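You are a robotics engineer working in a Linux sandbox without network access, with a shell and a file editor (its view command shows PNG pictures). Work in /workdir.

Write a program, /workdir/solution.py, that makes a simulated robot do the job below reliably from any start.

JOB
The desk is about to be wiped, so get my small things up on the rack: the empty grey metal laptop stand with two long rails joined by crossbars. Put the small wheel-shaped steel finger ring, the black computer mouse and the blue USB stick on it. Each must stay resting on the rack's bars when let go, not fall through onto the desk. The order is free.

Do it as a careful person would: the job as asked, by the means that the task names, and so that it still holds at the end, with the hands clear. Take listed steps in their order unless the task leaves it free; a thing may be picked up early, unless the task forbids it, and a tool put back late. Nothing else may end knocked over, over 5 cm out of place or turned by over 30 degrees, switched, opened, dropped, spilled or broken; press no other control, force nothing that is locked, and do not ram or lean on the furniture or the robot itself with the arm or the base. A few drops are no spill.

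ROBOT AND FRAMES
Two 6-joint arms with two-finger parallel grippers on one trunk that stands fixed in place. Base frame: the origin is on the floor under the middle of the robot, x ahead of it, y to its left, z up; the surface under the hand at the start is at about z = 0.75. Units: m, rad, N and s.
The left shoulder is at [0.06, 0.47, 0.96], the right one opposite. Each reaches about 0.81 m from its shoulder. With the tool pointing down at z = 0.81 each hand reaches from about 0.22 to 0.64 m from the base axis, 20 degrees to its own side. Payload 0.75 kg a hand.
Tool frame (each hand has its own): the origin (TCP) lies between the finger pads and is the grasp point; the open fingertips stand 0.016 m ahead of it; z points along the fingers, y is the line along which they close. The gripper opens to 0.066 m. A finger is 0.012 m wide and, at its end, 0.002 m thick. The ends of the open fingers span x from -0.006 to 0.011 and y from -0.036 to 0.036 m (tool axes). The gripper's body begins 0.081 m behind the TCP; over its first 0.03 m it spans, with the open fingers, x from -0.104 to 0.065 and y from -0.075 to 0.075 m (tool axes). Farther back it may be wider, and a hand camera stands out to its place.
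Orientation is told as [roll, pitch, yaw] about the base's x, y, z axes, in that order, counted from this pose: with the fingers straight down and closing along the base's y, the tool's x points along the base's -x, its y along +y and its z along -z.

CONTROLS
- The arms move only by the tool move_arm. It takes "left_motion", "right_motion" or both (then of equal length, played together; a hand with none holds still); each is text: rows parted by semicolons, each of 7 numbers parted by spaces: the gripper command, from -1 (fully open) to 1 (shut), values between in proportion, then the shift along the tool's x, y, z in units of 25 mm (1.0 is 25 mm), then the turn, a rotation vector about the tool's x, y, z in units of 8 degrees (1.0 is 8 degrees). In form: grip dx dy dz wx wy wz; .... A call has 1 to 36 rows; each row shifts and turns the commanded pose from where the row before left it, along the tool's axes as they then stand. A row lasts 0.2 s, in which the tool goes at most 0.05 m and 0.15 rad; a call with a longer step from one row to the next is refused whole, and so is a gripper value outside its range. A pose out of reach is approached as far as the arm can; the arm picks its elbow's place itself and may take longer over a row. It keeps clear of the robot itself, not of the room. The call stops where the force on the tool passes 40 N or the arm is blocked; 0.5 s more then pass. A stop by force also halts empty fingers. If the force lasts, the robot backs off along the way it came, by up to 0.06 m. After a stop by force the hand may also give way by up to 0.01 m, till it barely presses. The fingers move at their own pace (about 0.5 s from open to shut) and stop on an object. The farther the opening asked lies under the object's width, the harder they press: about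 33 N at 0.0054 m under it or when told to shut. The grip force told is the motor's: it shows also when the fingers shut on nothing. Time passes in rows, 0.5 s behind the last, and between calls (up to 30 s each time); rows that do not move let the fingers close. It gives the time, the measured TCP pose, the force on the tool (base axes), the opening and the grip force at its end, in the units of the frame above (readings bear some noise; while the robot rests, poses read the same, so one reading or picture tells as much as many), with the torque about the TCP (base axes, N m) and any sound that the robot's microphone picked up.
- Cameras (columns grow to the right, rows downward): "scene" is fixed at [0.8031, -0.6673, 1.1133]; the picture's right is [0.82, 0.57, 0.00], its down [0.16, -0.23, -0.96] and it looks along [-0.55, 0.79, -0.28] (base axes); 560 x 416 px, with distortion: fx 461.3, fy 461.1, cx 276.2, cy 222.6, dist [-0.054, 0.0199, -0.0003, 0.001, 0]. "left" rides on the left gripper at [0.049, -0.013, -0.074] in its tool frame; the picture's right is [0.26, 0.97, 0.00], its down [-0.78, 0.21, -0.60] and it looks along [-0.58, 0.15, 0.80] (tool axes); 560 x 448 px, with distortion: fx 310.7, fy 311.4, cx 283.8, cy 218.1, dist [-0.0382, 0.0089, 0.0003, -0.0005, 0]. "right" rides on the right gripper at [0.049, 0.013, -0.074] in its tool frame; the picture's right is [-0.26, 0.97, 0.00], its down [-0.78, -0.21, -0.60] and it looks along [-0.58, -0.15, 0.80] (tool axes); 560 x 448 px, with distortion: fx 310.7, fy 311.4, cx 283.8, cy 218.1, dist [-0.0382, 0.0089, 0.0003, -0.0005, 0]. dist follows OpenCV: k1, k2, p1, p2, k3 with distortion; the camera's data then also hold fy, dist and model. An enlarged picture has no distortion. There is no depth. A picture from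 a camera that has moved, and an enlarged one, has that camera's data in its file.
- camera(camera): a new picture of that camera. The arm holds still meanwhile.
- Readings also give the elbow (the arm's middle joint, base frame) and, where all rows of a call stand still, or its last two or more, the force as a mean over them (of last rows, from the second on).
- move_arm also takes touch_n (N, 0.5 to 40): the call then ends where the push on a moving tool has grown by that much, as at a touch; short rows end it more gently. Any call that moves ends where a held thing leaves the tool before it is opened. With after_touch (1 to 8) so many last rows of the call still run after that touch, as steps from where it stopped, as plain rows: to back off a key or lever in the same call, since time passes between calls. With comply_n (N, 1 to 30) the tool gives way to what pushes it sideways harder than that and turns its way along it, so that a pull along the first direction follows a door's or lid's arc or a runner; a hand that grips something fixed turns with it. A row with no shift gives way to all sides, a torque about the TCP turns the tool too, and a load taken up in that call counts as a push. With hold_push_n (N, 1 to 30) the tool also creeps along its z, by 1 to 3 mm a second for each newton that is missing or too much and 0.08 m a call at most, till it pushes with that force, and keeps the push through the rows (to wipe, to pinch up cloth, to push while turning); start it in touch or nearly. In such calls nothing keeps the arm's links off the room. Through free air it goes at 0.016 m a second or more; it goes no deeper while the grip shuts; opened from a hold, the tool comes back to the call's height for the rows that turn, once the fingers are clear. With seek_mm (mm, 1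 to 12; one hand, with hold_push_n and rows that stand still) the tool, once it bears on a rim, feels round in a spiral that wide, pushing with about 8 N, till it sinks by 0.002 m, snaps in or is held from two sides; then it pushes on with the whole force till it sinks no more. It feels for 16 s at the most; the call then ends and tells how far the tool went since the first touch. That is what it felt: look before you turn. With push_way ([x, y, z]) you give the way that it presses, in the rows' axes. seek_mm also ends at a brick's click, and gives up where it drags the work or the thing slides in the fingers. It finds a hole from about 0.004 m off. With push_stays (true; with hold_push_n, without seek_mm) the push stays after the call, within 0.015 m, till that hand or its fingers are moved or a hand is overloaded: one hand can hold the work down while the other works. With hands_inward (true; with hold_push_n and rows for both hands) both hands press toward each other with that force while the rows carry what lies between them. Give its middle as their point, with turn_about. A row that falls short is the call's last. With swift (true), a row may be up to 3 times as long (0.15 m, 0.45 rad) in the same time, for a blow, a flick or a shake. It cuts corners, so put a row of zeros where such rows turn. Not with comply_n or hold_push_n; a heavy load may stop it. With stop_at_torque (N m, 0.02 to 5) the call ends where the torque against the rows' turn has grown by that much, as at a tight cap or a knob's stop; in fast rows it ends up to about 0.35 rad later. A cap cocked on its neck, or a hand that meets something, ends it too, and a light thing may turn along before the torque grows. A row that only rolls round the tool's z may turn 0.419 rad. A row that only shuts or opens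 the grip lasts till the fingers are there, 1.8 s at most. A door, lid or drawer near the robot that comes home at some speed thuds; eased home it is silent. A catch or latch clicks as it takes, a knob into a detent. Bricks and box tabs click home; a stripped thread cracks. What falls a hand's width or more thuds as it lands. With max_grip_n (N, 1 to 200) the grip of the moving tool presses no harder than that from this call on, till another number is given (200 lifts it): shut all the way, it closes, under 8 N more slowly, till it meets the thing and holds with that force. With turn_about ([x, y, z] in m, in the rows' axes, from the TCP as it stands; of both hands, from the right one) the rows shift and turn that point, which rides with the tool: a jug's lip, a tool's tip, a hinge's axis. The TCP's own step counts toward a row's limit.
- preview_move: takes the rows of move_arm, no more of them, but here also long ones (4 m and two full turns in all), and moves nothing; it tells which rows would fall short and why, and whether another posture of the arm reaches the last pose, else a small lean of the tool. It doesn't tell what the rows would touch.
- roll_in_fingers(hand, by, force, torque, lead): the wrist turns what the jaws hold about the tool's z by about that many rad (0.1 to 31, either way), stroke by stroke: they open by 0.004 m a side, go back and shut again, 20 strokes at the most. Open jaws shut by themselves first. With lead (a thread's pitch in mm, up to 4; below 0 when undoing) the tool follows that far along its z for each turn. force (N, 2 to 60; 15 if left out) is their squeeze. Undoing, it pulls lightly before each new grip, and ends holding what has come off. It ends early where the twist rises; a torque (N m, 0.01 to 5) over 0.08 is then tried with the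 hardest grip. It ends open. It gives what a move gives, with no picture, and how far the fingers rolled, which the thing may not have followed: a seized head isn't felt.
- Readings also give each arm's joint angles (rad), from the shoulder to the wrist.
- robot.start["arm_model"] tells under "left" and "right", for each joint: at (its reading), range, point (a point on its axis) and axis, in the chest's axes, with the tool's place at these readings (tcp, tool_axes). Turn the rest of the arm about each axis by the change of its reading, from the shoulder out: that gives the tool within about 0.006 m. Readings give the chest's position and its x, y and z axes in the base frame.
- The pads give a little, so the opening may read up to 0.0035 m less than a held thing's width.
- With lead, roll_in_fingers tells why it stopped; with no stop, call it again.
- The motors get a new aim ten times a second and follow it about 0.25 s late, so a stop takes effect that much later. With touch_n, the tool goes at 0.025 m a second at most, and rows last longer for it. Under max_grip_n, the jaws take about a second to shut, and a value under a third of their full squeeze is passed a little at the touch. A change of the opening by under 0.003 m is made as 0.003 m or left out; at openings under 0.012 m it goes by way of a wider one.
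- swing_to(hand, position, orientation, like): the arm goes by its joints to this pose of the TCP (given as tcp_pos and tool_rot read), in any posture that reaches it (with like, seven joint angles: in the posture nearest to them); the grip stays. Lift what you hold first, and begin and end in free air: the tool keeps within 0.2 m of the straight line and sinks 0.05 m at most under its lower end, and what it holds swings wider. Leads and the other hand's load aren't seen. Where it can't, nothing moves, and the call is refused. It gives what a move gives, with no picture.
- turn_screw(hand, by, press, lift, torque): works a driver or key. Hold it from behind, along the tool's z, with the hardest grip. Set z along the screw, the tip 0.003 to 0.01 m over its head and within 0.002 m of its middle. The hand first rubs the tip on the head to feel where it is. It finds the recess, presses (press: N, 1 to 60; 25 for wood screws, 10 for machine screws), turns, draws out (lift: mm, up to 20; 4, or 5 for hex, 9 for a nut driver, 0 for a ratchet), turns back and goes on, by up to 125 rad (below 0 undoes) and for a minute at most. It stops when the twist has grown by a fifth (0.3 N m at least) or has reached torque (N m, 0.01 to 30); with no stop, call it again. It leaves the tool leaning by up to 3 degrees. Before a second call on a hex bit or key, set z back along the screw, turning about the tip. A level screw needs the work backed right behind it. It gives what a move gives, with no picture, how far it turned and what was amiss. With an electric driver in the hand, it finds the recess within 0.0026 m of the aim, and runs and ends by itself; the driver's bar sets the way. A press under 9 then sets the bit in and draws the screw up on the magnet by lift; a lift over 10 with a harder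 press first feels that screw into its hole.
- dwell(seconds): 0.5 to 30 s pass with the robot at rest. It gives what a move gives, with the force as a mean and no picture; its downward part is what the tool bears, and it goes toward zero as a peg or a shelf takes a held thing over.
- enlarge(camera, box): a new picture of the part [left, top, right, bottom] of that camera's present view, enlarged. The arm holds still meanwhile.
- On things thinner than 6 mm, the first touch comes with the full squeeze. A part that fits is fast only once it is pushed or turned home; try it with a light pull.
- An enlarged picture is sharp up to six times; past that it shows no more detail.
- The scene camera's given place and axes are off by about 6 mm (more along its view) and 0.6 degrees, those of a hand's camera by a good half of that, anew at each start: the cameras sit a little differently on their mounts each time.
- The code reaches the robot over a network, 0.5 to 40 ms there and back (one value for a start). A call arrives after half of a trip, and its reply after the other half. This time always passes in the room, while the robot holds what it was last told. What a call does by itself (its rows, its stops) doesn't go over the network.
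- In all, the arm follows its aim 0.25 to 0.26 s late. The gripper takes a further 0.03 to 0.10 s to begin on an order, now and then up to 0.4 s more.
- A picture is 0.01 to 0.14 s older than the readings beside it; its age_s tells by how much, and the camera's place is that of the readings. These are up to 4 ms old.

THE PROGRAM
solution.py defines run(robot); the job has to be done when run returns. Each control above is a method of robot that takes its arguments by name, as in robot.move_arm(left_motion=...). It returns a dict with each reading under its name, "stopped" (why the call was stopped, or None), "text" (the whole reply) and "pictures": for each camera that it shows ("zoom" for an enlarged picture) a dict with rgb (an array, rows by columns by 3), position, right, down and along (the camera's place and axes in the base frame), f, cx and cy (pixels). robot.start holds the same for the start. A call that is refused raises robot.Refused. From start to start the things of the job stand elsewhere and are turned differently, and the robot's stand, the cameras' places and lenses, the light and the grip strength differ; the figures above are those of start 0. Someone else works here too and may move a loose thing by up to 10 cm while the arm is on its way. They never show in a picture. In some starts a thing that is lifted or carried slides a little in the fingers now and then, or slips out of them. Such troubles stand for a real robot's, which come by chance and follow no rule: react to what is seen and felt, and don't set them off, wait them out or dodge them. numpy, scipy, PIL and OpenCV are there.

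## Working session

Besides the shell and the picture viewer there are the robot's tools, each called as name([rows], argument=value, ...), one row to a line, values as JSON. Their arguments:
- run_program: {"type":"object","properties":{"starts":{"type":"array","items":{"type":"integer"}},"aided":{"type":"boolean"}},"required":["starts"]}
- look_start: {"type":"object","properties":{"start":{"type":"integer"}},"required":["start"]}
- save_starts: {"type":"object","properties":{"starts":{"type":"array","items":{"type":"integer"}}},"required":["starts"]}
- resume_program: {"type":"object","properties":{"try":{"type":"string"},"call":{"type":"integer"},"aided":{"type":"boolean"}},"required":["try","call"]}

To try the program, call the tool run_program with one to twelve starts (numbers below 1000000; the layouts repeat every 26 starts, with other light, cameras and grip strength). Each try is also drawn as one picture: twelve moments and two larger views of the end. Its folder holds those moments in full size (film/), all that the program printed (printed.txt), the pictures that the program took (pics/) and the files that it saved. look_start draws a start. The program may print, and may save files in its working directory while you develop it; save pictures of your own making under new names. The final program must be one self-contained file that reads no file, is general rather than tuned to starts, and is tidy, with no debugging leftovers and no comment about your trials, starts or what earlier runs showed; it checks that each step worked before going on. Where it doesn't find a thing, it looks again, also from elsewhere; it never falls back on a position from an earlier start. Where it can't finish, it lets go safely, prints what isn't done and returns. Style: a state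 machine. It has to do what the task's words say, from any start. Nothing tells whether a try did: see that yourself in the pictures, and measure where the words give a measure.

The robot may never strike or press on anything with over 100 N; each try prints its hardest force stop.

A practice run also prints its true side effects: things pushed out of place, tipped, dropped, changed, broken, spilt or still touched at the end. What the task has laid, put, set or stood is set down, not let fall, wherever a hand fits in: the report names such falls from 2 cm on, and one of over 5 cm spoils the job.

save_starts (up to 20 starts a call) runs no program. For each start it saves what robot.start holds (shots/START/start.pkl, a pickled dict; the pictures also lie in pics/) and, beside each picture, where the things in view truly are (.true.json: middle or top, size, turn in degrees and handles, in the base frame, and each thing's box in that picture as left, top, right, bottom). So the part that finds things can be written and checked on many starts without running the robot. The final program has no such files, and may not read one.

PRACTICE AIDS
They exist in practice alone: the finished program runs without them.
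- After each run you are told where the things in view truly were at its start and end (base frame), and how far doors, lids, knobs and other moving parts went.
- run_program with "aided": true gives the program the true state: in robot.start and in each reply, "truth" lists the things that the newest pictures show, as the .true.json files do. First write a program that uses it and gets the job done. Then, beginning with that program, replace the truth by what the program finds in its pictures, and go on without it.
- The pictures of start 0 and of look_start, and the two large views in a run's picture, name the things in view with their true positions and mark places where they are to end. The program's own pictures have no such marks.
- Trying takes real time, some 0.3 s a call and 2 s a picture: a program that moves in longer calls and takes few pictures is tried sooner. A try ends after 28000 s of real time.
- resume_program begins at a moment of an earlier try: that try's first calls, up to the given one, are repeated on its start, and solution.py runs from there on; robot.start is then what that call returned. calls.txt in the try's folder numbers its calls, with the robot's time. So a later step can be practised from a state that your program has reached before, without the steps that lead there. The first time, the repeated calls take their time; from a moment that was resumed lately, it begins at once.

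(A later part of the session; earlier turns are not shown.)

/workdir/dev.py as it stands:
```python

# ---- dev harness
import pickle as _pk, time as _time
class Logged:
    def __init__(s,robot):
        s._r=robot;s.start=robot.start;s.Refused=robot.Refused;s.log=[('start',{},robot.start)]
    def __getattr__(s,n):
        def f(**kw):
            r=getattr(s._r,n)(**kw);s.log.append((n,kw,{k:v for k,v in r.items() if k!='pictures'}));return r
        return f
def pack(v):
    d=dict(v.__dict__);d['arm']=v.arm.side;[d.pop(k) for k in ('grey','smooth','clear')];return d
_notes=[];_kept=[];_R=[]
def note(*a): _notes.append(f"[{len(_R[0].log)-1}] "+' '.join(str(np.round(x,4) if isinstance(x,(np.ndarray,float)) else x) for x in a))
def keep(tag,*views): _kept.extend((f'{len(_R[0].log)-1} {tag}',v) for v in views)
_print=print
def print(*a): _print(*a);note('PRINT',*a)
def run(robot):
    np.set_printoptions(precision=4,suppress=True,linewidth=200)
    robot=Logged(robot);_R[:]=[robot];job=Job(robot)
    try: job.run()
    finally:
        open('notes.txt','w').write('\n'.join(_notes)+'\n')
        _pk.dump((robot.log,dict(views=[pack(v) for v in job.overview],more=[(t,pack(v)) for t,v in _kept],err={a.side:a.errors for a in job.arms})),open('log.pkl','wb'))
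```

```bash
cd /workdir && ls && wc -l src/*.py dev.py && cat src/10_geometry.py src/20_arm.py
```

```text
an1.py
an2.py
an3.py
an4.py
ba.py
base.py
build.sh
dev.py
exp2.py
explore1.py
jlog.py
kin.py
mont.py
mouse_marks.pkl
off.py
pics
pics.py
plan_survey.py
runs
shots
solution.py
src
start0
t.py
v
vox.pkl
  252 src/10_geometry.py
  191 src/20_arm.py
  153 src/30_calib.py
  107 src/40_outline.py
  315 src/50_things.py
   95 src/60_plan.py
  212 src/70_job.py
   24 dev.py
 1349 total
import itertools
from dataclasses import dataclass
from enum import Enum, auto
from typing import NamedTuple

import cv2
import numpy as np
from scipy import ndimage
from scipy.optimize import least_squares
from scipy.spatial.distance import cdist
from scipy.spatial.transform import Rotation

DESK_Z = 0.75
FULL_OPENING = 0.066
SIDES = {"left": 1.0, "right": -1.0}
UP = np.array([0.0, 0.0, 1.0])
FINGERS_DOWN = np.diag([-1.0, 1.0, -1.0])


class Trouble(Exception):
    """A step did not work out; the text says how."""


# ---------------------------------------------------------------- geometry

def turn(vector):
    return Rotation.from_rotvec(vector).as_matrix()


def turn_between(a, b):
    """Rotation vector, in base axes, that takes orientation a to b."""
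    return Rotation.from_matrix(b @ a.T).as_rotvec()


def about_z(angle):
    return turn([0.0, 0.0, angle])


def heading(angle):
    return np.array([np.cos(angle), np.sin(angle), 0.0])


def wrap(angle, period=2 * np.pi):
    return (angle + period / 2) % period - period / 2


def hand_axes(yaw, lean=0.0, bank=0.0):
    """Fingers down, leaning ahead by lean and to the hand's left by bank."""
    return about_z(yaw) @ turn([bank, 0, 0]) @ turn([0, -lean, 0]) @ FINGERS_DOWN


class Pose(NamedTuple):
    """Where a thing or a hand is: the place of its origin, and its axes as columns."""
    place: np.ndarray
    axes: np.ndarray

    @classmethod
    def level(cls, x, y, z, yaw):
        return cls(np.array([x, y, z], float), about_z(yaw))

    @property
    def yaw(self):
        return float(np.arctan2(self.axes[1, 0], self.axes[0, 0]))

    @property
    def tilt(self):
        return float(np.arccos(np.clip(self.axes[2, 2], -1, 1)))

    @property
    def inverse(self):
        return Pose(-self.axes.T @ self.place, self.axes.T)

    def __matmul__(self, other):
        return Pose(self.world(other.place), self.axes @ other.axes)

    def shifted(self, shift):
        return Pose(self.place + shift, self.axes)

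    def at_height(self, z):
        return self.shifted((z - self.place[2]) * UP)

    def world(self, points):
        return np.asarray(points, float) @ self.axes.T + self.place

    def local(self, points):
        return (np.asarray(points, float) - self.place) @ self.axes


class Box(NamedTuple):
    """A block between two corners, in the frame of a pose."""
    pose: Pose
    low: tuple
    high: tuple

    def points(self, spacing):
        """Points all through the block, its corners among them."""
        lines = [np.linspace(a, b, 2 + int((b - a) / spacing)) for a, b in zip(self.low, self.high)]
        return self.pose.world(list(itertools.product(*lines)))

    def distances(self, points):
        local = self.pose.local(points)
        return np.linalg.norm(np.maximum(np.maximum(self.low - local, local - self.high), 0), axis=-1)


class Chain:
    """Kinematics of one arm, in its joint readings."""

    MOVING = [0, 1, 3, 4, 5, 6]

    def __init__(self, start, side):
        model = start["arm_model"][side]
        origin = np.array(start["chest position"])
        chest = np.array(start["chest axes"]).T
        self.zero = np.array(model["at"])[self.MOVING]
        self.limits = np.array(model["range"])[self.MOVING]
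        self.points = np.array(model["point"])[self.MOVING] @ chest.T + origin
        axes = np.array(model["axis"])[self.MOVING] @ chest.T
        self.axes = axes / np.linalg.norm(axes, axis=1, keepdims=True)
        self.skews = np.cross(np.eye(3), self.axes[:, None, :])
        self.tcp = chest @ model["tcp"] + origin
        self.tool = Rotation.from_matrix(chest @ np.array(model["tool_axes"]).T).as_matrix()
        self.shoulder = self.points[1]
        self.hand_length = float(np.linalg.norm(self.tcp - self.points[4]))

    def frames(self, q):
        """Tool place and axes, and each joint's axis and point."""
        rot, shift = np.eye(3), np.zeros(3)
        axes, points = [], []
        for axis, point, skew, angle in zip(self.axes, self.points, self.skews, q - self.zero):
            axes.append(rot @ axis)
            points.append(rot @ point + shift)
            step = np.eye(3) + np.sin(angle) * skew + (1 - np.cos(angle)) * skew @ skew
            shift = shift + rot @ (point - step @ point)
            rot = rot @ step
        return rot @ self.tcp + shift, rot @ self.tool, np.array(axes), np.array(points)

    def pose(self, q):
        return Pose(*self.frames(q)[:2])

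    def stretch(self, place, axes):
        """Distance from the shoulder to the wrist at this tool pose."""
        return float(np.linalg.norm(place - self.hand_length * axes[:, 2] - self.shoulder))

    def solve(self, place, axes, q):
        """Joint angles near q for a tool pose, or None."""
        q = np.array(q, float)
        for _ in range(60):
            at, rot, joint_axes, points = self.frames(q)
            error = np.r_[place - at, turn_between(rot, axes)]
            if np.abs(error).max() < 1e-5:
                return q
            jac = np.vstack([np.cross(joint_axes, at - points).T, joint_axes.T])
            step = np.linalg.solve(jac.T @ jac + 1e-6 * np.eye(6), jac.T @ error)
            q += step * min(1.0, 0.25 / np.abs(step).max())
        return None


# ---------------------------------------------------------------- pictures

class View:
    """A hand camera's picture, placed by the arm's present calibration."""

    def __init__(self, picture, arm):
        self.arm, self.q, self.opening = arm, arm.q.copy(), arm.opening
        self.rgb = np.asarray(picture["rgb"], np.uint8)
        self.height, self.width = self.rgb.shape[:2]
        self.grey = np.log(self.rgb.mean(2, dtype=np.float32) + 8)
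        self.smooth = cv2.GaussianBlur(self.grey, (0, 0), 0.8)
        self.focal = np.array([picture["f"], picture.get("fy", picture["f"])], float)
        self.centre = np.array([picture["cx"], picture["cy"]], float)
        self.dist = np.array(picture.get("dist", np.zeros(5)), float)
        told = np.array([picture["right"], picture["down"], picture["along"]]).T
        place, axes = arm.chain.pose(self.q)
        self.mount_axes = axes.T @ Rotation.from_matrix(told).as_matrix()
        self.mount_place = axes.T @ (np.array(picture["position"]) - place)
        self.refresh()

    def refresh(self):
        self.place, self.axes = self.pose_with(self.arm.errors)
        self.tool_place, self.tool_axes = self.arm.chain.pose(self.q + self.arm.errors[:6])
        self.clear = self.clear_of_fingers(0.002 if self.arm.errors.any() else 0.006)

    def pose_with(self, errors):
        """Camera pose, given joint offsets (6), mount shift (3) and mount turn (3)."""
        place, axes = self.arm.chain.pose(self.q + errors[:6])
        return (place + axes @ (self.mount_place + errors[6:9]),
                axes @ turn(errors[9:12]) @ self.mount_axes)

    def project(self, points):
        """Pixels of base frame points; far outside the picture for points out of view."""
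        local = (np.asarray(points, float) - self.place) @ self.axes
        depth = np.maximum(local[..., 2], 1e-3)
        x, y = np.clip(local[..., 0] / depth, -3, 3), np.clip(local[..., 1] / depth, -3, 3)
        k1, k2, p1, p2, _ = self.dist
        r2 = x * x + y * y
        gain = 1 + r2 * (k1 + k2 * r2)
        bent = np.stack([x * gain + 2 * p1 * x * y + p2 * (r2 + 2 * x * x),
                         y * gain + p1 * (r2 + 2 * y * y) + 2 * p2 * x * y], -1)
        return np.where(local[..., 2:] > 1e-3, bent * self.focal + self.centre, -1e4)

    def slopes(self, pixels):
        """Undistorted camera coordinates at unit depth."""
        lens = np.array([[self.focal[0], 0, self.centre[0]], [0, self.focal[1], self.centre[1]], [0, 0, 1]])
        flat = np.asarray(pixels, float).reshape(-1, 1, 2)
        return cv2.undistortPoints(flat, lens, self.dist).reshape(-1, 2)

    def rays(self, pixels):
        slopes = self.slopes(pixels)
        rays = np.c_[slopes, np.ones(len(slopes))] @ self.axes.T
        return rays / np.linalg.norm(rays, axis=1, keepdims=True)

    def on_plane(self, pixels, z):
        rays = self.rays(pixels)
        return self.place + rays * ((z - self.place[2]) / np.minimum(rays[:, 2:], -1e-3))

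    def sample(self, image, points):
        """An image's values at a grid of base frame points."""
        pixels = self.project(points).astype(np.float32)
        return cv2.remap(image, pixels[..., 0], pixels[..., 1], cv2.INTER_LINEAR)

    def shows(self, points):
        """Which base frame points lie in the picture and clear of the fingers."""
        column, row = np.moveaxis(np.round(self.project(points)).astype(int), -1, 0)
        inside = (column > 1) & (column < self.width - 2) & (row > 1) & (row < self.height - 2)
        return inside & self.clear[np.where(inside, row, 0), np.where(inside, column, 0)]

    def clear_of_fingers(self, margin):
        """Pixels that the hand's own fingers do not cover."""
        mask = np.ones((self.height, self.width), np.uint8)
        for sign in (-1, 1):
            outline = (FINGER_HULL + [0, self.opening / 2, 0]) * [1, sign, 1]
            outline = (outline[:, None] + margin * CUBE).reshape(-1, 3)
            local = (outline @ self.tool_axes.T + self.tool_place - self.place) @ self.axes
            pixels = local[:, :2] / np.maximum(local[:, 2:], 0.004) * self.focal + self.centre
            cv2.fillConvexPoly(mask, cv2.convexHull(np.round(pixels).astype(np.int32)), 0)
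        return mask > 0


def level_grid(low, high, z, step):
    """Points of a level plane; rows run along x, columns along y."""
    x, y = np.meshgrid(np.arange(low[0], high[0], step), np.arange(low[1], high[1], step), indexing="ij")
    return np.stack([x, y, np.full_like(x, z)], -1)


# The middle of the fingertips in tool axes, and half their width.
TIP, TIP_HALF = np.array([0.0025, 0.0, 0.016]), 0.006
CUBE = np.array(list(itertools.product((-1.0, 1.0), repeat=3)))
# Corners of one finger in tool axes, y counted outward from its pad.
FINGER_HULL = np.array([
    [-0.006, 0.0, 0.016], [0.006, 0.0, 0.016], [-0.006, 0.003, 0.016], [0.006, 0.003, 0.016],
    [-0.018, 0.0, -0.06], [0.018, 0.0, -0.06], [-0.018, 0.04, -0.06], [0.018, 0.04, -0.06],
    [-0.012, 0.03, -0.03], [0.018, 0.03, -0.03]])


# ---------------------------------------------------------------- the arms

class Arm:
    """Moves one hand to true poses, allowing for joint offsets and joint friction."""

    MAX_STRETCH, CRUISE = 0.595, 0.86
    DEAD_BAND = np.array([0.0005, 0.0008, 0.001, 0.0015, 0.0015, 0.003])
    REVERSAL = np.array([0.001, 0.004, 0.004, 0.002, 0.002, 0.0])
    ROW_SHIFT, ROW_TURN, ROW_TIME = 0.025, np.radians(8), 0.2

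    def __init__(self, robot, side):
        self.robot, self.side, self.sign = robot, side, SIDES[side]
        self.chain = Chain(robot.start, side)
        self.errors = np.zeros(12)
        self.grip = -1.0
        self.read(robot.start)
        self.aim = self.chain.pose(self.q)
        self.way, self.trailing = np.zeros(6), np.zeros((2, 6))

    def read(self, reply):
        angles = np.array(reply[self.side + "_joint angles"])[Chain.MOVING]
        axes = Rotation.from_euler("xyz", reply[self.side + "_tool_rot"]).as_matrix() @ FINGERS_DOWN
        finer = self.chain.solve(np.array(reply[self.side + "_tcp_pos"]), axes, angles)
        self.q = finer if finer is not None and np.abs(finer - angles).max() < 0.02 else angles
        self.opening = reply[self.side + "_opening"]
        self.squeeze = reply[self.side + "_finger_force"]

    @property
    def pose(self):
        return self.chain.pose(self.q + self.errors[:6])

    def joints_for(self, place, axes, near=None):
        """Joint readings for a true tool pose, or None where it is out of reach."""
        if self.chain.stretch(place, axes) > self.MAX_STRETCH:
            return None
        offsets = self.errors[:6]
        q = self.chain.solve(place, axes, (self.q if near is None else near) + offsets)
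        if q is None:
            return None
        q = q - offsets
        low, high = self.chain.limits.T
        return q if np.all((q > low + 0.06) & (q < high - 0.06)) and q[2] > 0.3 else None

    def lead(self, q, way):
        """How far the joints' aims are expected to lie from q when they come to rest moving that way."""
        wrist = self.chain.frames(q)[3][4]
        reach = np.hypot(*(wrist - self.chain.shoulder)[:2])
        friction = np.array([0.003, 0.003 + 0.029 * reach, 0.007, 0.003, 0.004, 0.003])
        sag = np.array([0.0, 0.052 * (reach - 0.31), 0.0, 0.0, 0.0, 0.0])
        return friction * way - sag

    def path_to(self, place, axes, speed):
        """Joint readings, row by row, along a straight line."""
        here, now = self.pose
        spin = turn_between(now, axes)
        count = int(np.ceil(max(np.linalg.norm(place - here) / (speed * self.ROW_TIME),
                                np.linalg.norm(spin) / 0.09, 1)))
        path, q = [], self.q
        for share in np.arange(1, count + 1) / count:
            at, rot = here + share * (place - here), turn(share * spin) @ now
            if share < 1:
                at = self.within_reach(at, rot)
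            q = self.joints_for(at, rot, q)
            if q is None:
                raise Trouble(f"the {self.side} hand cannot reach {np.round(place, 3)}")
            path.append(q)
        return path

    def within_reach(self, place, axes, spare=0.002):
        """The place, drawn in level toward the shoulder as far as needed."""
        inward = (self.chain.shoulder - place) * [1, 1, 0]
        inward /= np.linalg.norm(inward)
        for _ in range(4):
            place = place + inward * max(0.0, self.chain.stretch(place, axes) + spare - self.MAX_STRETCH)
        return place

    def row_to(self, place, axes):
        """Rows that take the aim to a pose."""
        shift, spin = place - self.aim[0], turn_between(self.aim[1], axes)
        count = int(np.ceil(max(np.linalg.norm(shift) / 0.045, np.linalg.norm(spin) / 0.14, 1)))
        rows = []
        for _ in range(count):
            at, rot = self.aim
            rows.append(np.r_[self.grip, rot.T @ shift / count / self.ROW_SHIFT,
                              rot.T @ spin / count / self.ROW_TURN])
            self.aim = at + shift / count, turn(spin / count) @ rot
        return rows

    def send(self, rows, **options):
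        """Plays rows; gives the reason for a stop, or None."""
        for first in range(0, len(rows), 36):
            text = ";".join(" ".join(f"{value:.6f}" for value in row) for row in rows[first:first + 36])
            reply = self.robot.move_arm(**{self.side + "_motion": text}, **options)
            self.read(reply)
            if reply["stopped"]:
                self.aim, self.way = self.chain.pose(self.q), np.zeros(6)
                return reply["stopped"]
        return None

    def follow(self, path):
        """Runs through joint readings, learning how far each joint trails; gives the reason for a stop, or None."""
        resting = self.chain.solve(*self.aim, self.q)
        resting = self.q if resting is None else resting
        rows, anchor, way = [], self.q, np.zeros(6)
        for q in path:
            moving = np.abs(q - anchor) > self.DEAD_BAND
            way, anchor = np.where(moving, np.sign(q - anchor), way), np.where(moving, q, anchor)
            aims = np.where(way == 0, resting, q + self.lead(q, way) + np.where(way > 0, *self.trailing))
            rows += self.row_to(*self.chain.pose(aims))
        stopped = self.send(rows + self.row_to(*self.aim))
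        if not stopped:
            beyond = np.clip(aims - self.q - self.lead(self.q, way), -0.025, 0.025)
            self.trailing = np.where([way > 0, way < 0], beyond, self.trailing)
            self.way = np.where(way == 0, self.way, way)
        return stopped

    def move(self, place, axes, speed=0.12):
        return self.follow(self.path_to(np.asarray(place, float), axes, speed))

    def nudge(self, hand):
        """A short move that trades a little turn of the hand for not reversing stiff joints."""
        place, axes, joint_axes, points = self.chain.frames(self.q + self.errors[:6])
        scale = np.r_[[0.0005] * 3, [0.012] * 3]
        slope = np.vstack([np.cross(joint_axes, place - points).T, joint_axes.T]) / scale[:, None]
        miss = np.r_[hand.place - place, turn_between(axes, hand.axes)] / scale
        options = []
        for free in itertools.product((0, 1), repeat=3):
            step = np.linalg.lstsq(slope * np.r_[free, 1, 1, 1], miss, rcond=None)[0] * np.r_[free, 1, 1, 1]
            doubt = (step * self.way < 0) * np.linalg.norm(slope, axis=0) * self.REVERSAL
            options.append((np.sum((slope @ step - miss) ** 2) + np.sum(doubt ** 2), step))
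        step = min(options, key=lambda option: option[0])[1]
        return self.follow([self.q + step * share for share in (0.5, 1.0)])

    def go(self, hand, speed=0.15):
        """One straight move that has to run to its end."""
        stopped = self.move(*hand, speed)
        if stopped:
            raise Trouble(f"the {self.side} arm stopped: {stopped}")

    def settle(self, hand, tolerance=0.001, speed=0.05, tries=4):
        """Moves until the hand is within tolerance of the pose; gives the distance left."""
        for _ in range(tries):
            self.go(hand, speed)
            left = float(np.linalg.norm(self.pose.place - hand.place))
            note("   settle", (self.pose.place - hand.place) * 1000)
            if left < tolerance:
                break
        return left

    def raised(self, hand, z):
        """The pose, at least as high as z and within reach."""
        hand = hand.at_height(max(hand.place[2], z))
        return Pose(self.within_reach(*hand), hand.axes)

    def travel(self, hand):
        """Goes to a pose over the top of whatever lies on the desk."""
        if np.linalg.norm((hand.place - self.pose.place)[:2]) > 0.03:
            if self.pose.place[2] < self.CRUISE - 0.01:
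                self.go(self.raised(self.pose, self.CRUISE))
            if np.linalg.norm(turn_between(self.pose.axes, hand.axes)) > 2.4:
                self.go(self.raised(Pose(self.pose.place, FINGERS_DOWN), self.CRUISE))
            if hand.place[2] < self.CRUISE:
                self.go(self.raised(hand, self.CRUISE))
        self.go(hand)

    def park(self):
        home = Pose(np.array([0.30, 0.38 * self.sign, 1.0]), FINGERS_DOWN)
        if np.linalg.norm(self.pose.place - home.place) > 0.03:
            self.travel(home)

    def set_opening(self, opening, **options):
        self.grip = float(np.clip(1 - 2 * opening / FULL_OPENING, -1, 1))
        return self.send(self.row_to(*self.aim) * 3, **options)

    def look(self):
        self.read(self.robot.dwell(seconds=0.5))
        return View(self.robot.camera(camera=self.side)["pictures"][self.side], self)

    def zoom(self, view, points):
        """An enlarged picture of the present view around base frame points, or None."""
        pixels = view.project(points)
        size = np.array([view.width, view.height])
        low, high = np.maximum(pixels.min(0), 0), np.minimum(pixels.max(0), size)
        if np.any(high - low < 8):
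            return None
        half = size * np.clip(((high - low) / size).max(), 1 / 5, 1.0) / 2
        middle = np.clip((low + high) / 2, half, size - half)
        box = [int(round(value)) for value in (*(middle - half), *(middle + half))]
        return View(self.robot.enlarge(camera=self.side, box=box)["pictures"]["zoom"], self)
```

```bash
cd /workdir && cat src/30_calib.py src/40_outline.py
```

```text
# ---------------------------------------------------------------- self-calibration

# Survey poses of the left hand (x, y, z, yaw, lean, bank); the right one mirrors them.
SURVEY = [
    (0.37, 0.40, 0.98, 0.8, -0.50, -0.30),
    (0.32, 0.08, 1.02, 1.0, -0.40, 0.25),
    (0.44, 0.08, 0.99, 1.0, -0.35, -0.25),
    (0.49, 0.15, 1.00, 1.1, -0.20, -0.15),
    (0.57, 0.25, 1.00, 0.4, 0.15, -0.25),
    (0.52, 0.19, 1.01, 0.2, 0.05, -0.20),
    (0.30, 0.09, 0.93, -1.0, 0.20, 0.15),
    (0.28, 0.16, 1.01, -0.9, -0.55, 0.00),
    (0.36, 0.32, 1.02, -1.1, -0.35, -0.10),
    (0.40, 0.32, 1.01, -0.2, -0.50, -0.30),
]
ERROR_SPREAD = np.array([0.02, 0.008, 0.008, 0.04, 0.04, 0.04] + [0.003] * 3 + [0.005] * 3)
VIEW_SPREAD = np.array([0.0003] * 3 + [0.0012] * 3)


def desk_features(view):
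    """Pixels and descriptors of features, found in the picture as seen from straight above."""
    step = np.clip((view.place[2] - DESK_Z) / 330, 0.0006, 0.001)
    grid = level_grid(view.place[:2] - 380 * step, view.place[:2] + 380 * step, DESK_Z, step)
    seen = view.shows(grid).astype(np.float32)
    grey = view.sample(view.grey, grid) * seen
    weight = cv2.GaussianBlur(seen, (0, 0), 14) + 1e-6
    detail = (grey - cv2.GaussianBlur(grey, (0, 0), 14) / weight) * seen
    detail /= np.sqrt(cv2.GaussianBlur(detail ** 2, (0, 0), 14) / weight) + 0.06
    image = np.clip(128 + 50 * detail, 0, 255).astype(np.uint8)
    sift = cv2.SIFT_create(1500, contrastThreshold=0.03, enable_precise_upscale=True)
    keys = sift.detect(image, cv2.erode(seen.astype(np.uint8), np.ones((11, 11))))
    keys = [cv2.KeyPoint(*spot, size, 0) for spot, size in {key.pt: key.size for key in keys}.items() if size < 12]
    if len(keys) < 2:
        return np.zeros((0, 2)), np.zeros((0, 128))
    keys, looks = sift.compute(image, keys)
    spots = grid[0, 0] + step * np.array([(key.pt[1], key.pt[0], 0) for key in keys])
    return view.project(spots), np.sqrt(looks / (looks.sum(1, keepdims=True) + 1e-6))


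def feature_tracks(views, features, gate):
    """Features seen in three views or more: view numbers, track numbers, slopes, first guesses."""
    parent = {}

    def root(node):
        while parent.setdefault(node, node) != node:
            node = parent[node]
        return node

    usable = [i for i, (pixels, _) in enumerate(features) if len(pixels) > 10]
    spots = {i: views[i].on_plane(features[i][0], DESK_Z)[:, :2] for i in usable}
    slopes = {i: views[i].slopes(features[i][0]) for i in usable}
    for i, j in itertools.combinations(usable, 2):
        likeness = np.where(cdist(spots[i], spots[j]) < gate, features[i][1] @ features[j][1].T, 0.0)
        own = np.arange(len(likeness))
        best = likeness.argmax(1)
        second, first = np.partition(likeness, -2, axis=1)[:, -2:].T
        clear = (first > 0.9) & (1 - first < 0.55 * (1 - second)) & (likeness.argmax(0)[best] == own)
        a, b = own[clear], best[clear]
        if len(a) < 14:
            continue
        agree = cv2.findEssentialMat(slopes[i][a], slopes[j][b], np.eye(3), cv2.RANSAC, 0.999, 0.003)[1]
        if agree is not None and agree.sum() >= 12:
            for m, n in zip(a[agree[:, 0] > 0], b[agree[:, 0] > 0]):
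                parent[root((i, m))] = root((j, n))
    groups = {}
    for node in list(parent):
        groups.setdefault(root(node), []).append(node)
    sightings, guesses = [], []
    for group in groups.values():
        if len(group) < 3 or len({i for i, _ in group}) < len(group):
            continue
        rays = np.array([views[i].axes @ np.r_[slopes[i][m], 1] for i, m in group])
        point, firmness = meet(np.array([views[i].place for i, _ in group]), rays)
        if firmness > 0.02 and abs(point[2] - DESK_Z) < 0.08:
            sightings += [(i, len(guesses), *slopes[i][m]) for i, m in group]
            guesses.append(point)
    sightings = np.array(sightings).reshape(-1, 4)
    return sightings[:, 0].astype(int), sightings[:, 1].astype(int), sightings[:, 2:], np.array(guesses)


def meet(origins, rays):
    """The point nearest to all rays, and how firmly they fix it."""
    rays = rays / np.linalg.norm(rays, axis=1, keepdims=True)
    across = np.eye(3) - rays[:, :, None] * rays[:, None, :]
    total = across.sum(0) + 1e-9 * np.eye(3)
    return np.linalg.solve(total, np.einsum("nij,nj->i", across, origins)), np.linalg.eigvalsh(total)[0]


def desk_level(heights):
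    """The lowest height at which features crowd."""
    levels = DESK_Z + np.arange(-0.015, 0.015, 0.0002)
    crowd = np.exp(-0.5 * ((heights - levels[:, None]) / 0.0009) ** 2).sum(1)
    peaks = (crowd == ndimage.maximum_filter1d(crowd, 21)) & (crowd >= 0.35 * crowd.max())
    return levels[peaks.argmax()]


def calibrate(arms, views, gate):
    """Bundle adjustment for each arm's joint offsets and camera mount.

    Gives the number of well fitting sightings for each arm."""
    seen_in, track, slopes, points = feature_tracks(views, [desk_features(view) for view in views], gate)
    if len(points) < 40:
        return [0] * len(arms)
    owner = np.array([arms.index(view.arm) for view in views])
    shared = 12 * len(arms)
    spread = np.r_[np.tile(ERROR_SPREAD, len(arms)), np.tile(VIEW_SPREAD, len(views))]
    state = np.r_[np.concatenate([arm.errors for arm in arms]), np.zeros(6 * len(views))]
    for sweep in range(30):
        places, axes = np.zeros((len(views), 3)), np.zeros((len(views), 3, 3))
        follows = np.zeros((len(views), 6, len(state)))
        for i, view in enumerate(views):
            mine, own = slice(12 * owner[i], 12 * owner[i] + 12), slice(shared + 6 * i, shared + 6 * i + 6)
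            place, rot = view.pose_with(state[mine])
            _, tool, joint_axes, joint_points = view.arm.chain.frames(view.q + state[mine][:6])
            follows[i, :3, mine] = np.c_[np.cross(joint_axes, place - joint_points).T, tool, np.zeros((3, 3))]
            follows[i, 3:, mine] = np.c_[joint_axes.T, np.zeros((3, 3)), tool]
            follows[i, :, own] = np.eye(6)
            places[i], axes[i] = place + state[own][:3], turn(state[own][3:]) @ rot
        offset = points[track] - places[seen_in]
        local = np.einsum("nji,nj->ni", axes[seen_in], offset)
        depth = np.maximum(local[:, 2:], 0.03)
        miss = (local[:, :2] / depth - slopes) / 0.0016
        size = np.linalg.norm(miss, axis=1)
        weight = 1 / np.sqrt(1 + (size / max(1.0, 40 * 0.75 ** sweep)) ** 2)
        lens = np.concatenate([np.tile(np.eye(2), (len(local), 1, 1)), -(local[:, :2] / depth)[:, :, None]], 2)
        by_point = np.einsum("nab,ncb->nac", lens, axes[seen_in]) * (weight / depth[:, 0] / 0.0016)[:, None, None]
        by_pose = np.concatenate([-by_point, np.cross(by_point, offset[:, None])], 2)
        by_state = by_pose @ follows[seen_in]
        miss *= weight[:, None]
        stiff = np.tile(100 * np.eye(3), (len(points), 1, 1))
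        pull, link = np.zeros((len(points), 3)), np.zeros((len(points), 3, len(state)))
        if sweep >= 18:
            on_desk = (np.abs(points[:, 2] - desk_level(points[:, 2])) < 0.0015) / 0.001 ** 2
            stiff[:, 2, 2] += on_desk
            pull[:, 2] += on_desk * (points[:, 2] - DESK_Z)
        np.add.at(stiff, track, by_point.transpose(0, 2, 1) @ by_point)
        np.add.at(pull, track, np.einsum("nab,na->nb", by_point, miss))
        np.add.at(link, track, by_point.transpose(0, 2, 1) @ by_state)
        loose = np.linalg.inv(stiff)
        flat, flat_link = by_state.reshape(-1, len(state)), link.reshape(-1, len(state))
        eased = (loose @ link).reshape(-1, len(state))
        step = -np.linalg.solve(flat.T @ flat - flat_link.T @ eased + np.diag(spread ** -2),
                                flat.T @ miss.ravel() - eased.T @ pull.ravel() + state / spread ** 2)
        state += step
        points = points - np.einsum("nab,nb->na", loose, pull + link @ step)
    for k, arm in enumerate(arms):
        arm.errors = state[12 * k:12 * k + 12].copy()
    for view in views:
        view.refresh()
    calibrate.debug = points, np.bincount(track, size < 2) / np.bincount(track), np.bincount(track), np.median(size), state[shared:].reshape(-1, 6)
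    return [int(np.sum((owner[seen_in] == k) & (size < 2))) for k in range(len(arms))]


# ---------------------------------------------------------------- fitting known outlines to pictures

@dataclass
class Outline:
    """Points on a thing's marks, in its own frame.

    A mark is a step (width 0, brighter to the left of its way) or a line of the
    given width, bright (shade 1) or dark (shade -1)."""
    points: np.ndarray
    ways: np.ndarray
    facing: np.ndarray
    width: np.ndarray
    shade: np.ndarray

    @classmethod
    def along(cls, corners, spacing, width=0.0, shade=1.0, facing=UP):
        corners = np.asarray(corners, float)
        lengths = np.r_[0, np.cumsum(np.linalg.norm(np.diff(corners, axis=0), axis=1))]
        count = max(2, round(lengths[-1] / spacing))
        stops = np.linspace(0, lengths[-1], count + 1)
        ends = np.stack([np.interp(stops, lengths, axis) for axis in corners.T], 1)
        ways = np.diff(ends, axis=0)
        return cls((ends[1:] + ends[:-1]) / 2, ways / np.linalg.norm(ways, axis=1, keepdims=True),
                   np.tile(facing, (count, 1)), np.full(count, width), np.full(count, shade))

    @classmethod
    def join(cls, parts):
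        return cls(*(np.concatenate(column) for column in zip(*(vars(part).values() for part in parts))))


def find_marks(outline, pose, view, reach, contrast):
    """Searches across each visible mark, up to reach (m).

    Gives the marks' numbers, pixel normals, found pixels, strengths and pixels per metre."""
    points, ways = pose.world(outline.points), outline.ways @ pose.axes.T
    sight = view.place - points
    distance = np.linalg.norm(sight, axis=1)
    front = np.sum(sight * (outline.facing @ pose.axes.T), 1) > 0.25 * distance
    index = np.flatnonzero(front & view.shows(points))
    if not len(index):
        return index, np.zeros((0, 2)), np.zeros((0, 2)), np.zeros(0), np.zeros(0)
    pixels = view.project(points[index])
    way = view.project(points[index] + 0.0005 * ways[index]) - pixels
    way /= np.linalg.norm(way, axis=1, keepdims=True) + 1e-9
    normal = np.c_[way[:, 1], -way[:, 0]]
    scale = view.focal[0] / ((points[index] - view.place) @ view.axes[:, 2])
    span = max(2.5, reach * np.median(scale))
    offsets = np.linspace(-span, span, 2 * int(2 * span) + 1)
    width = (outline.width[index] * scale)[:, None]

    def profile(shift):
        across = pixels[:, None] + normal[:, None] * (offsets + shift)[..., None]
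        total = 0
        for slide in (-1.5, 0.0, 1.5):
            at = (across + slide * way[:, None]).astype(np.float32)
            total = total + cv2.remap(view.smooth, at[..., 0], at[..., 1], cv2.INTER_LINEAR,
                                      borderMode=cv2.BORDER_REPLICATE)
        return total / 3 * outline.shade[index, None]

    flank = width / 2 + 1.6
    left, middle, right = profile(flank), profile(0 * flank), profile(-flank)
    ridge = middle - np.maximum(left, right) / 2 - (left + right) / 4
    response = np.where(width > 0, ridge, profile(0 * flank + 1.0) - profile(0 * flank - 1.0))
    peaks = (response[:, 1:-1] >= response[:, :-2]) & (response[:, 1:-1] >= response[:, 2:])
    merit = np.tanh(response[:, 1:-1] / (4 * contrast)) * (1 - 0.4 * (offsets[1:-1] / span) ** 2)
    best = np.where(peaks, merit, -9).argmax(1) + 1
    rows = np.arange(len(index))
    before, peak, after = (response[rows, best + k] for k in (-1, 0, 1))
    finer = np.clip((before - after) / np.minimum(2 * (before + after - 2 * peak), -1e-6), -0.5, 0.5)
    found = pixels + normal * (offsets[best] + finer * (offsets[1] - offsets[0]))[:, None]
    return index, normal, found, np.where(peaks[rows, best - 1], peak, 0.0), scale


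def fit_outline(outline, views, pose, spread, reaches, contrast):
    """Moves a pose until the outline lies on the pictures' marks.

    spread tells how far each of x, y, z and the turns about them is expected to be off.
    Gives the pose, the share of visible marks that were found and how many were visible."""
    first, spread = pose, np.asarray(spread, float)
    hits = visible = 0
    for reach in reaches:
        marks = [(view, *find_marks(outline, pose, view, reach, contrast)) for view in views]
        marks = [mark for mark in marks if len(mark[1])]
        if not marks:
            return first, 0.0, 0
        for _ in range(4):
            slopes, misses, weights, hits = [], [], [], 0
            for view, index, normal, found, strength, scale in marks:
                points = pose.world(outline.points[index])
                pixels = view.project(points)
                slope = np.stack([np.sum((view.project(points + 1e-4 * axis) - pixels) * normal, 1) / 1e-4
                                  for axis in np.eye(3)], 1) / scale[:, None]
                miss = np.sum((found - pixels) * normal, 1) / scale
                noise = 0.0004 + 0.4 / scale
                good = strength > contrast
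                slopes.append(np.c_[slope, np.cross(points - pose.place, slope)])
                misses.append(miss)
                weights.append(good / noise ** 2 / (1 + (miss / np.maximum(noise, reach / 3)) ** 2) ** 2)
                hits += np.sum(good & (np.abs(miss) < 1.5 * noise))
            slope, miss, weight = np.vstack(slopes), np.concatenate(misses), np.concatenate(weights) / 4
            moved = np.r_[pose.place - first.place, turn_between(first.axes, pose.axes)]
            step = np.linalg.solve(slope.T @ (slope * weight[:, None]) + np.diag(spread ** -2),
                                   slope.T @ (weight * miss) - moved / spread ** 2)
            pose, visible = Pose(pose.place + step[:3], turn(step[3:]) @ pose.axes), len(miss)
    return pose, float(hits / visible), visible
```

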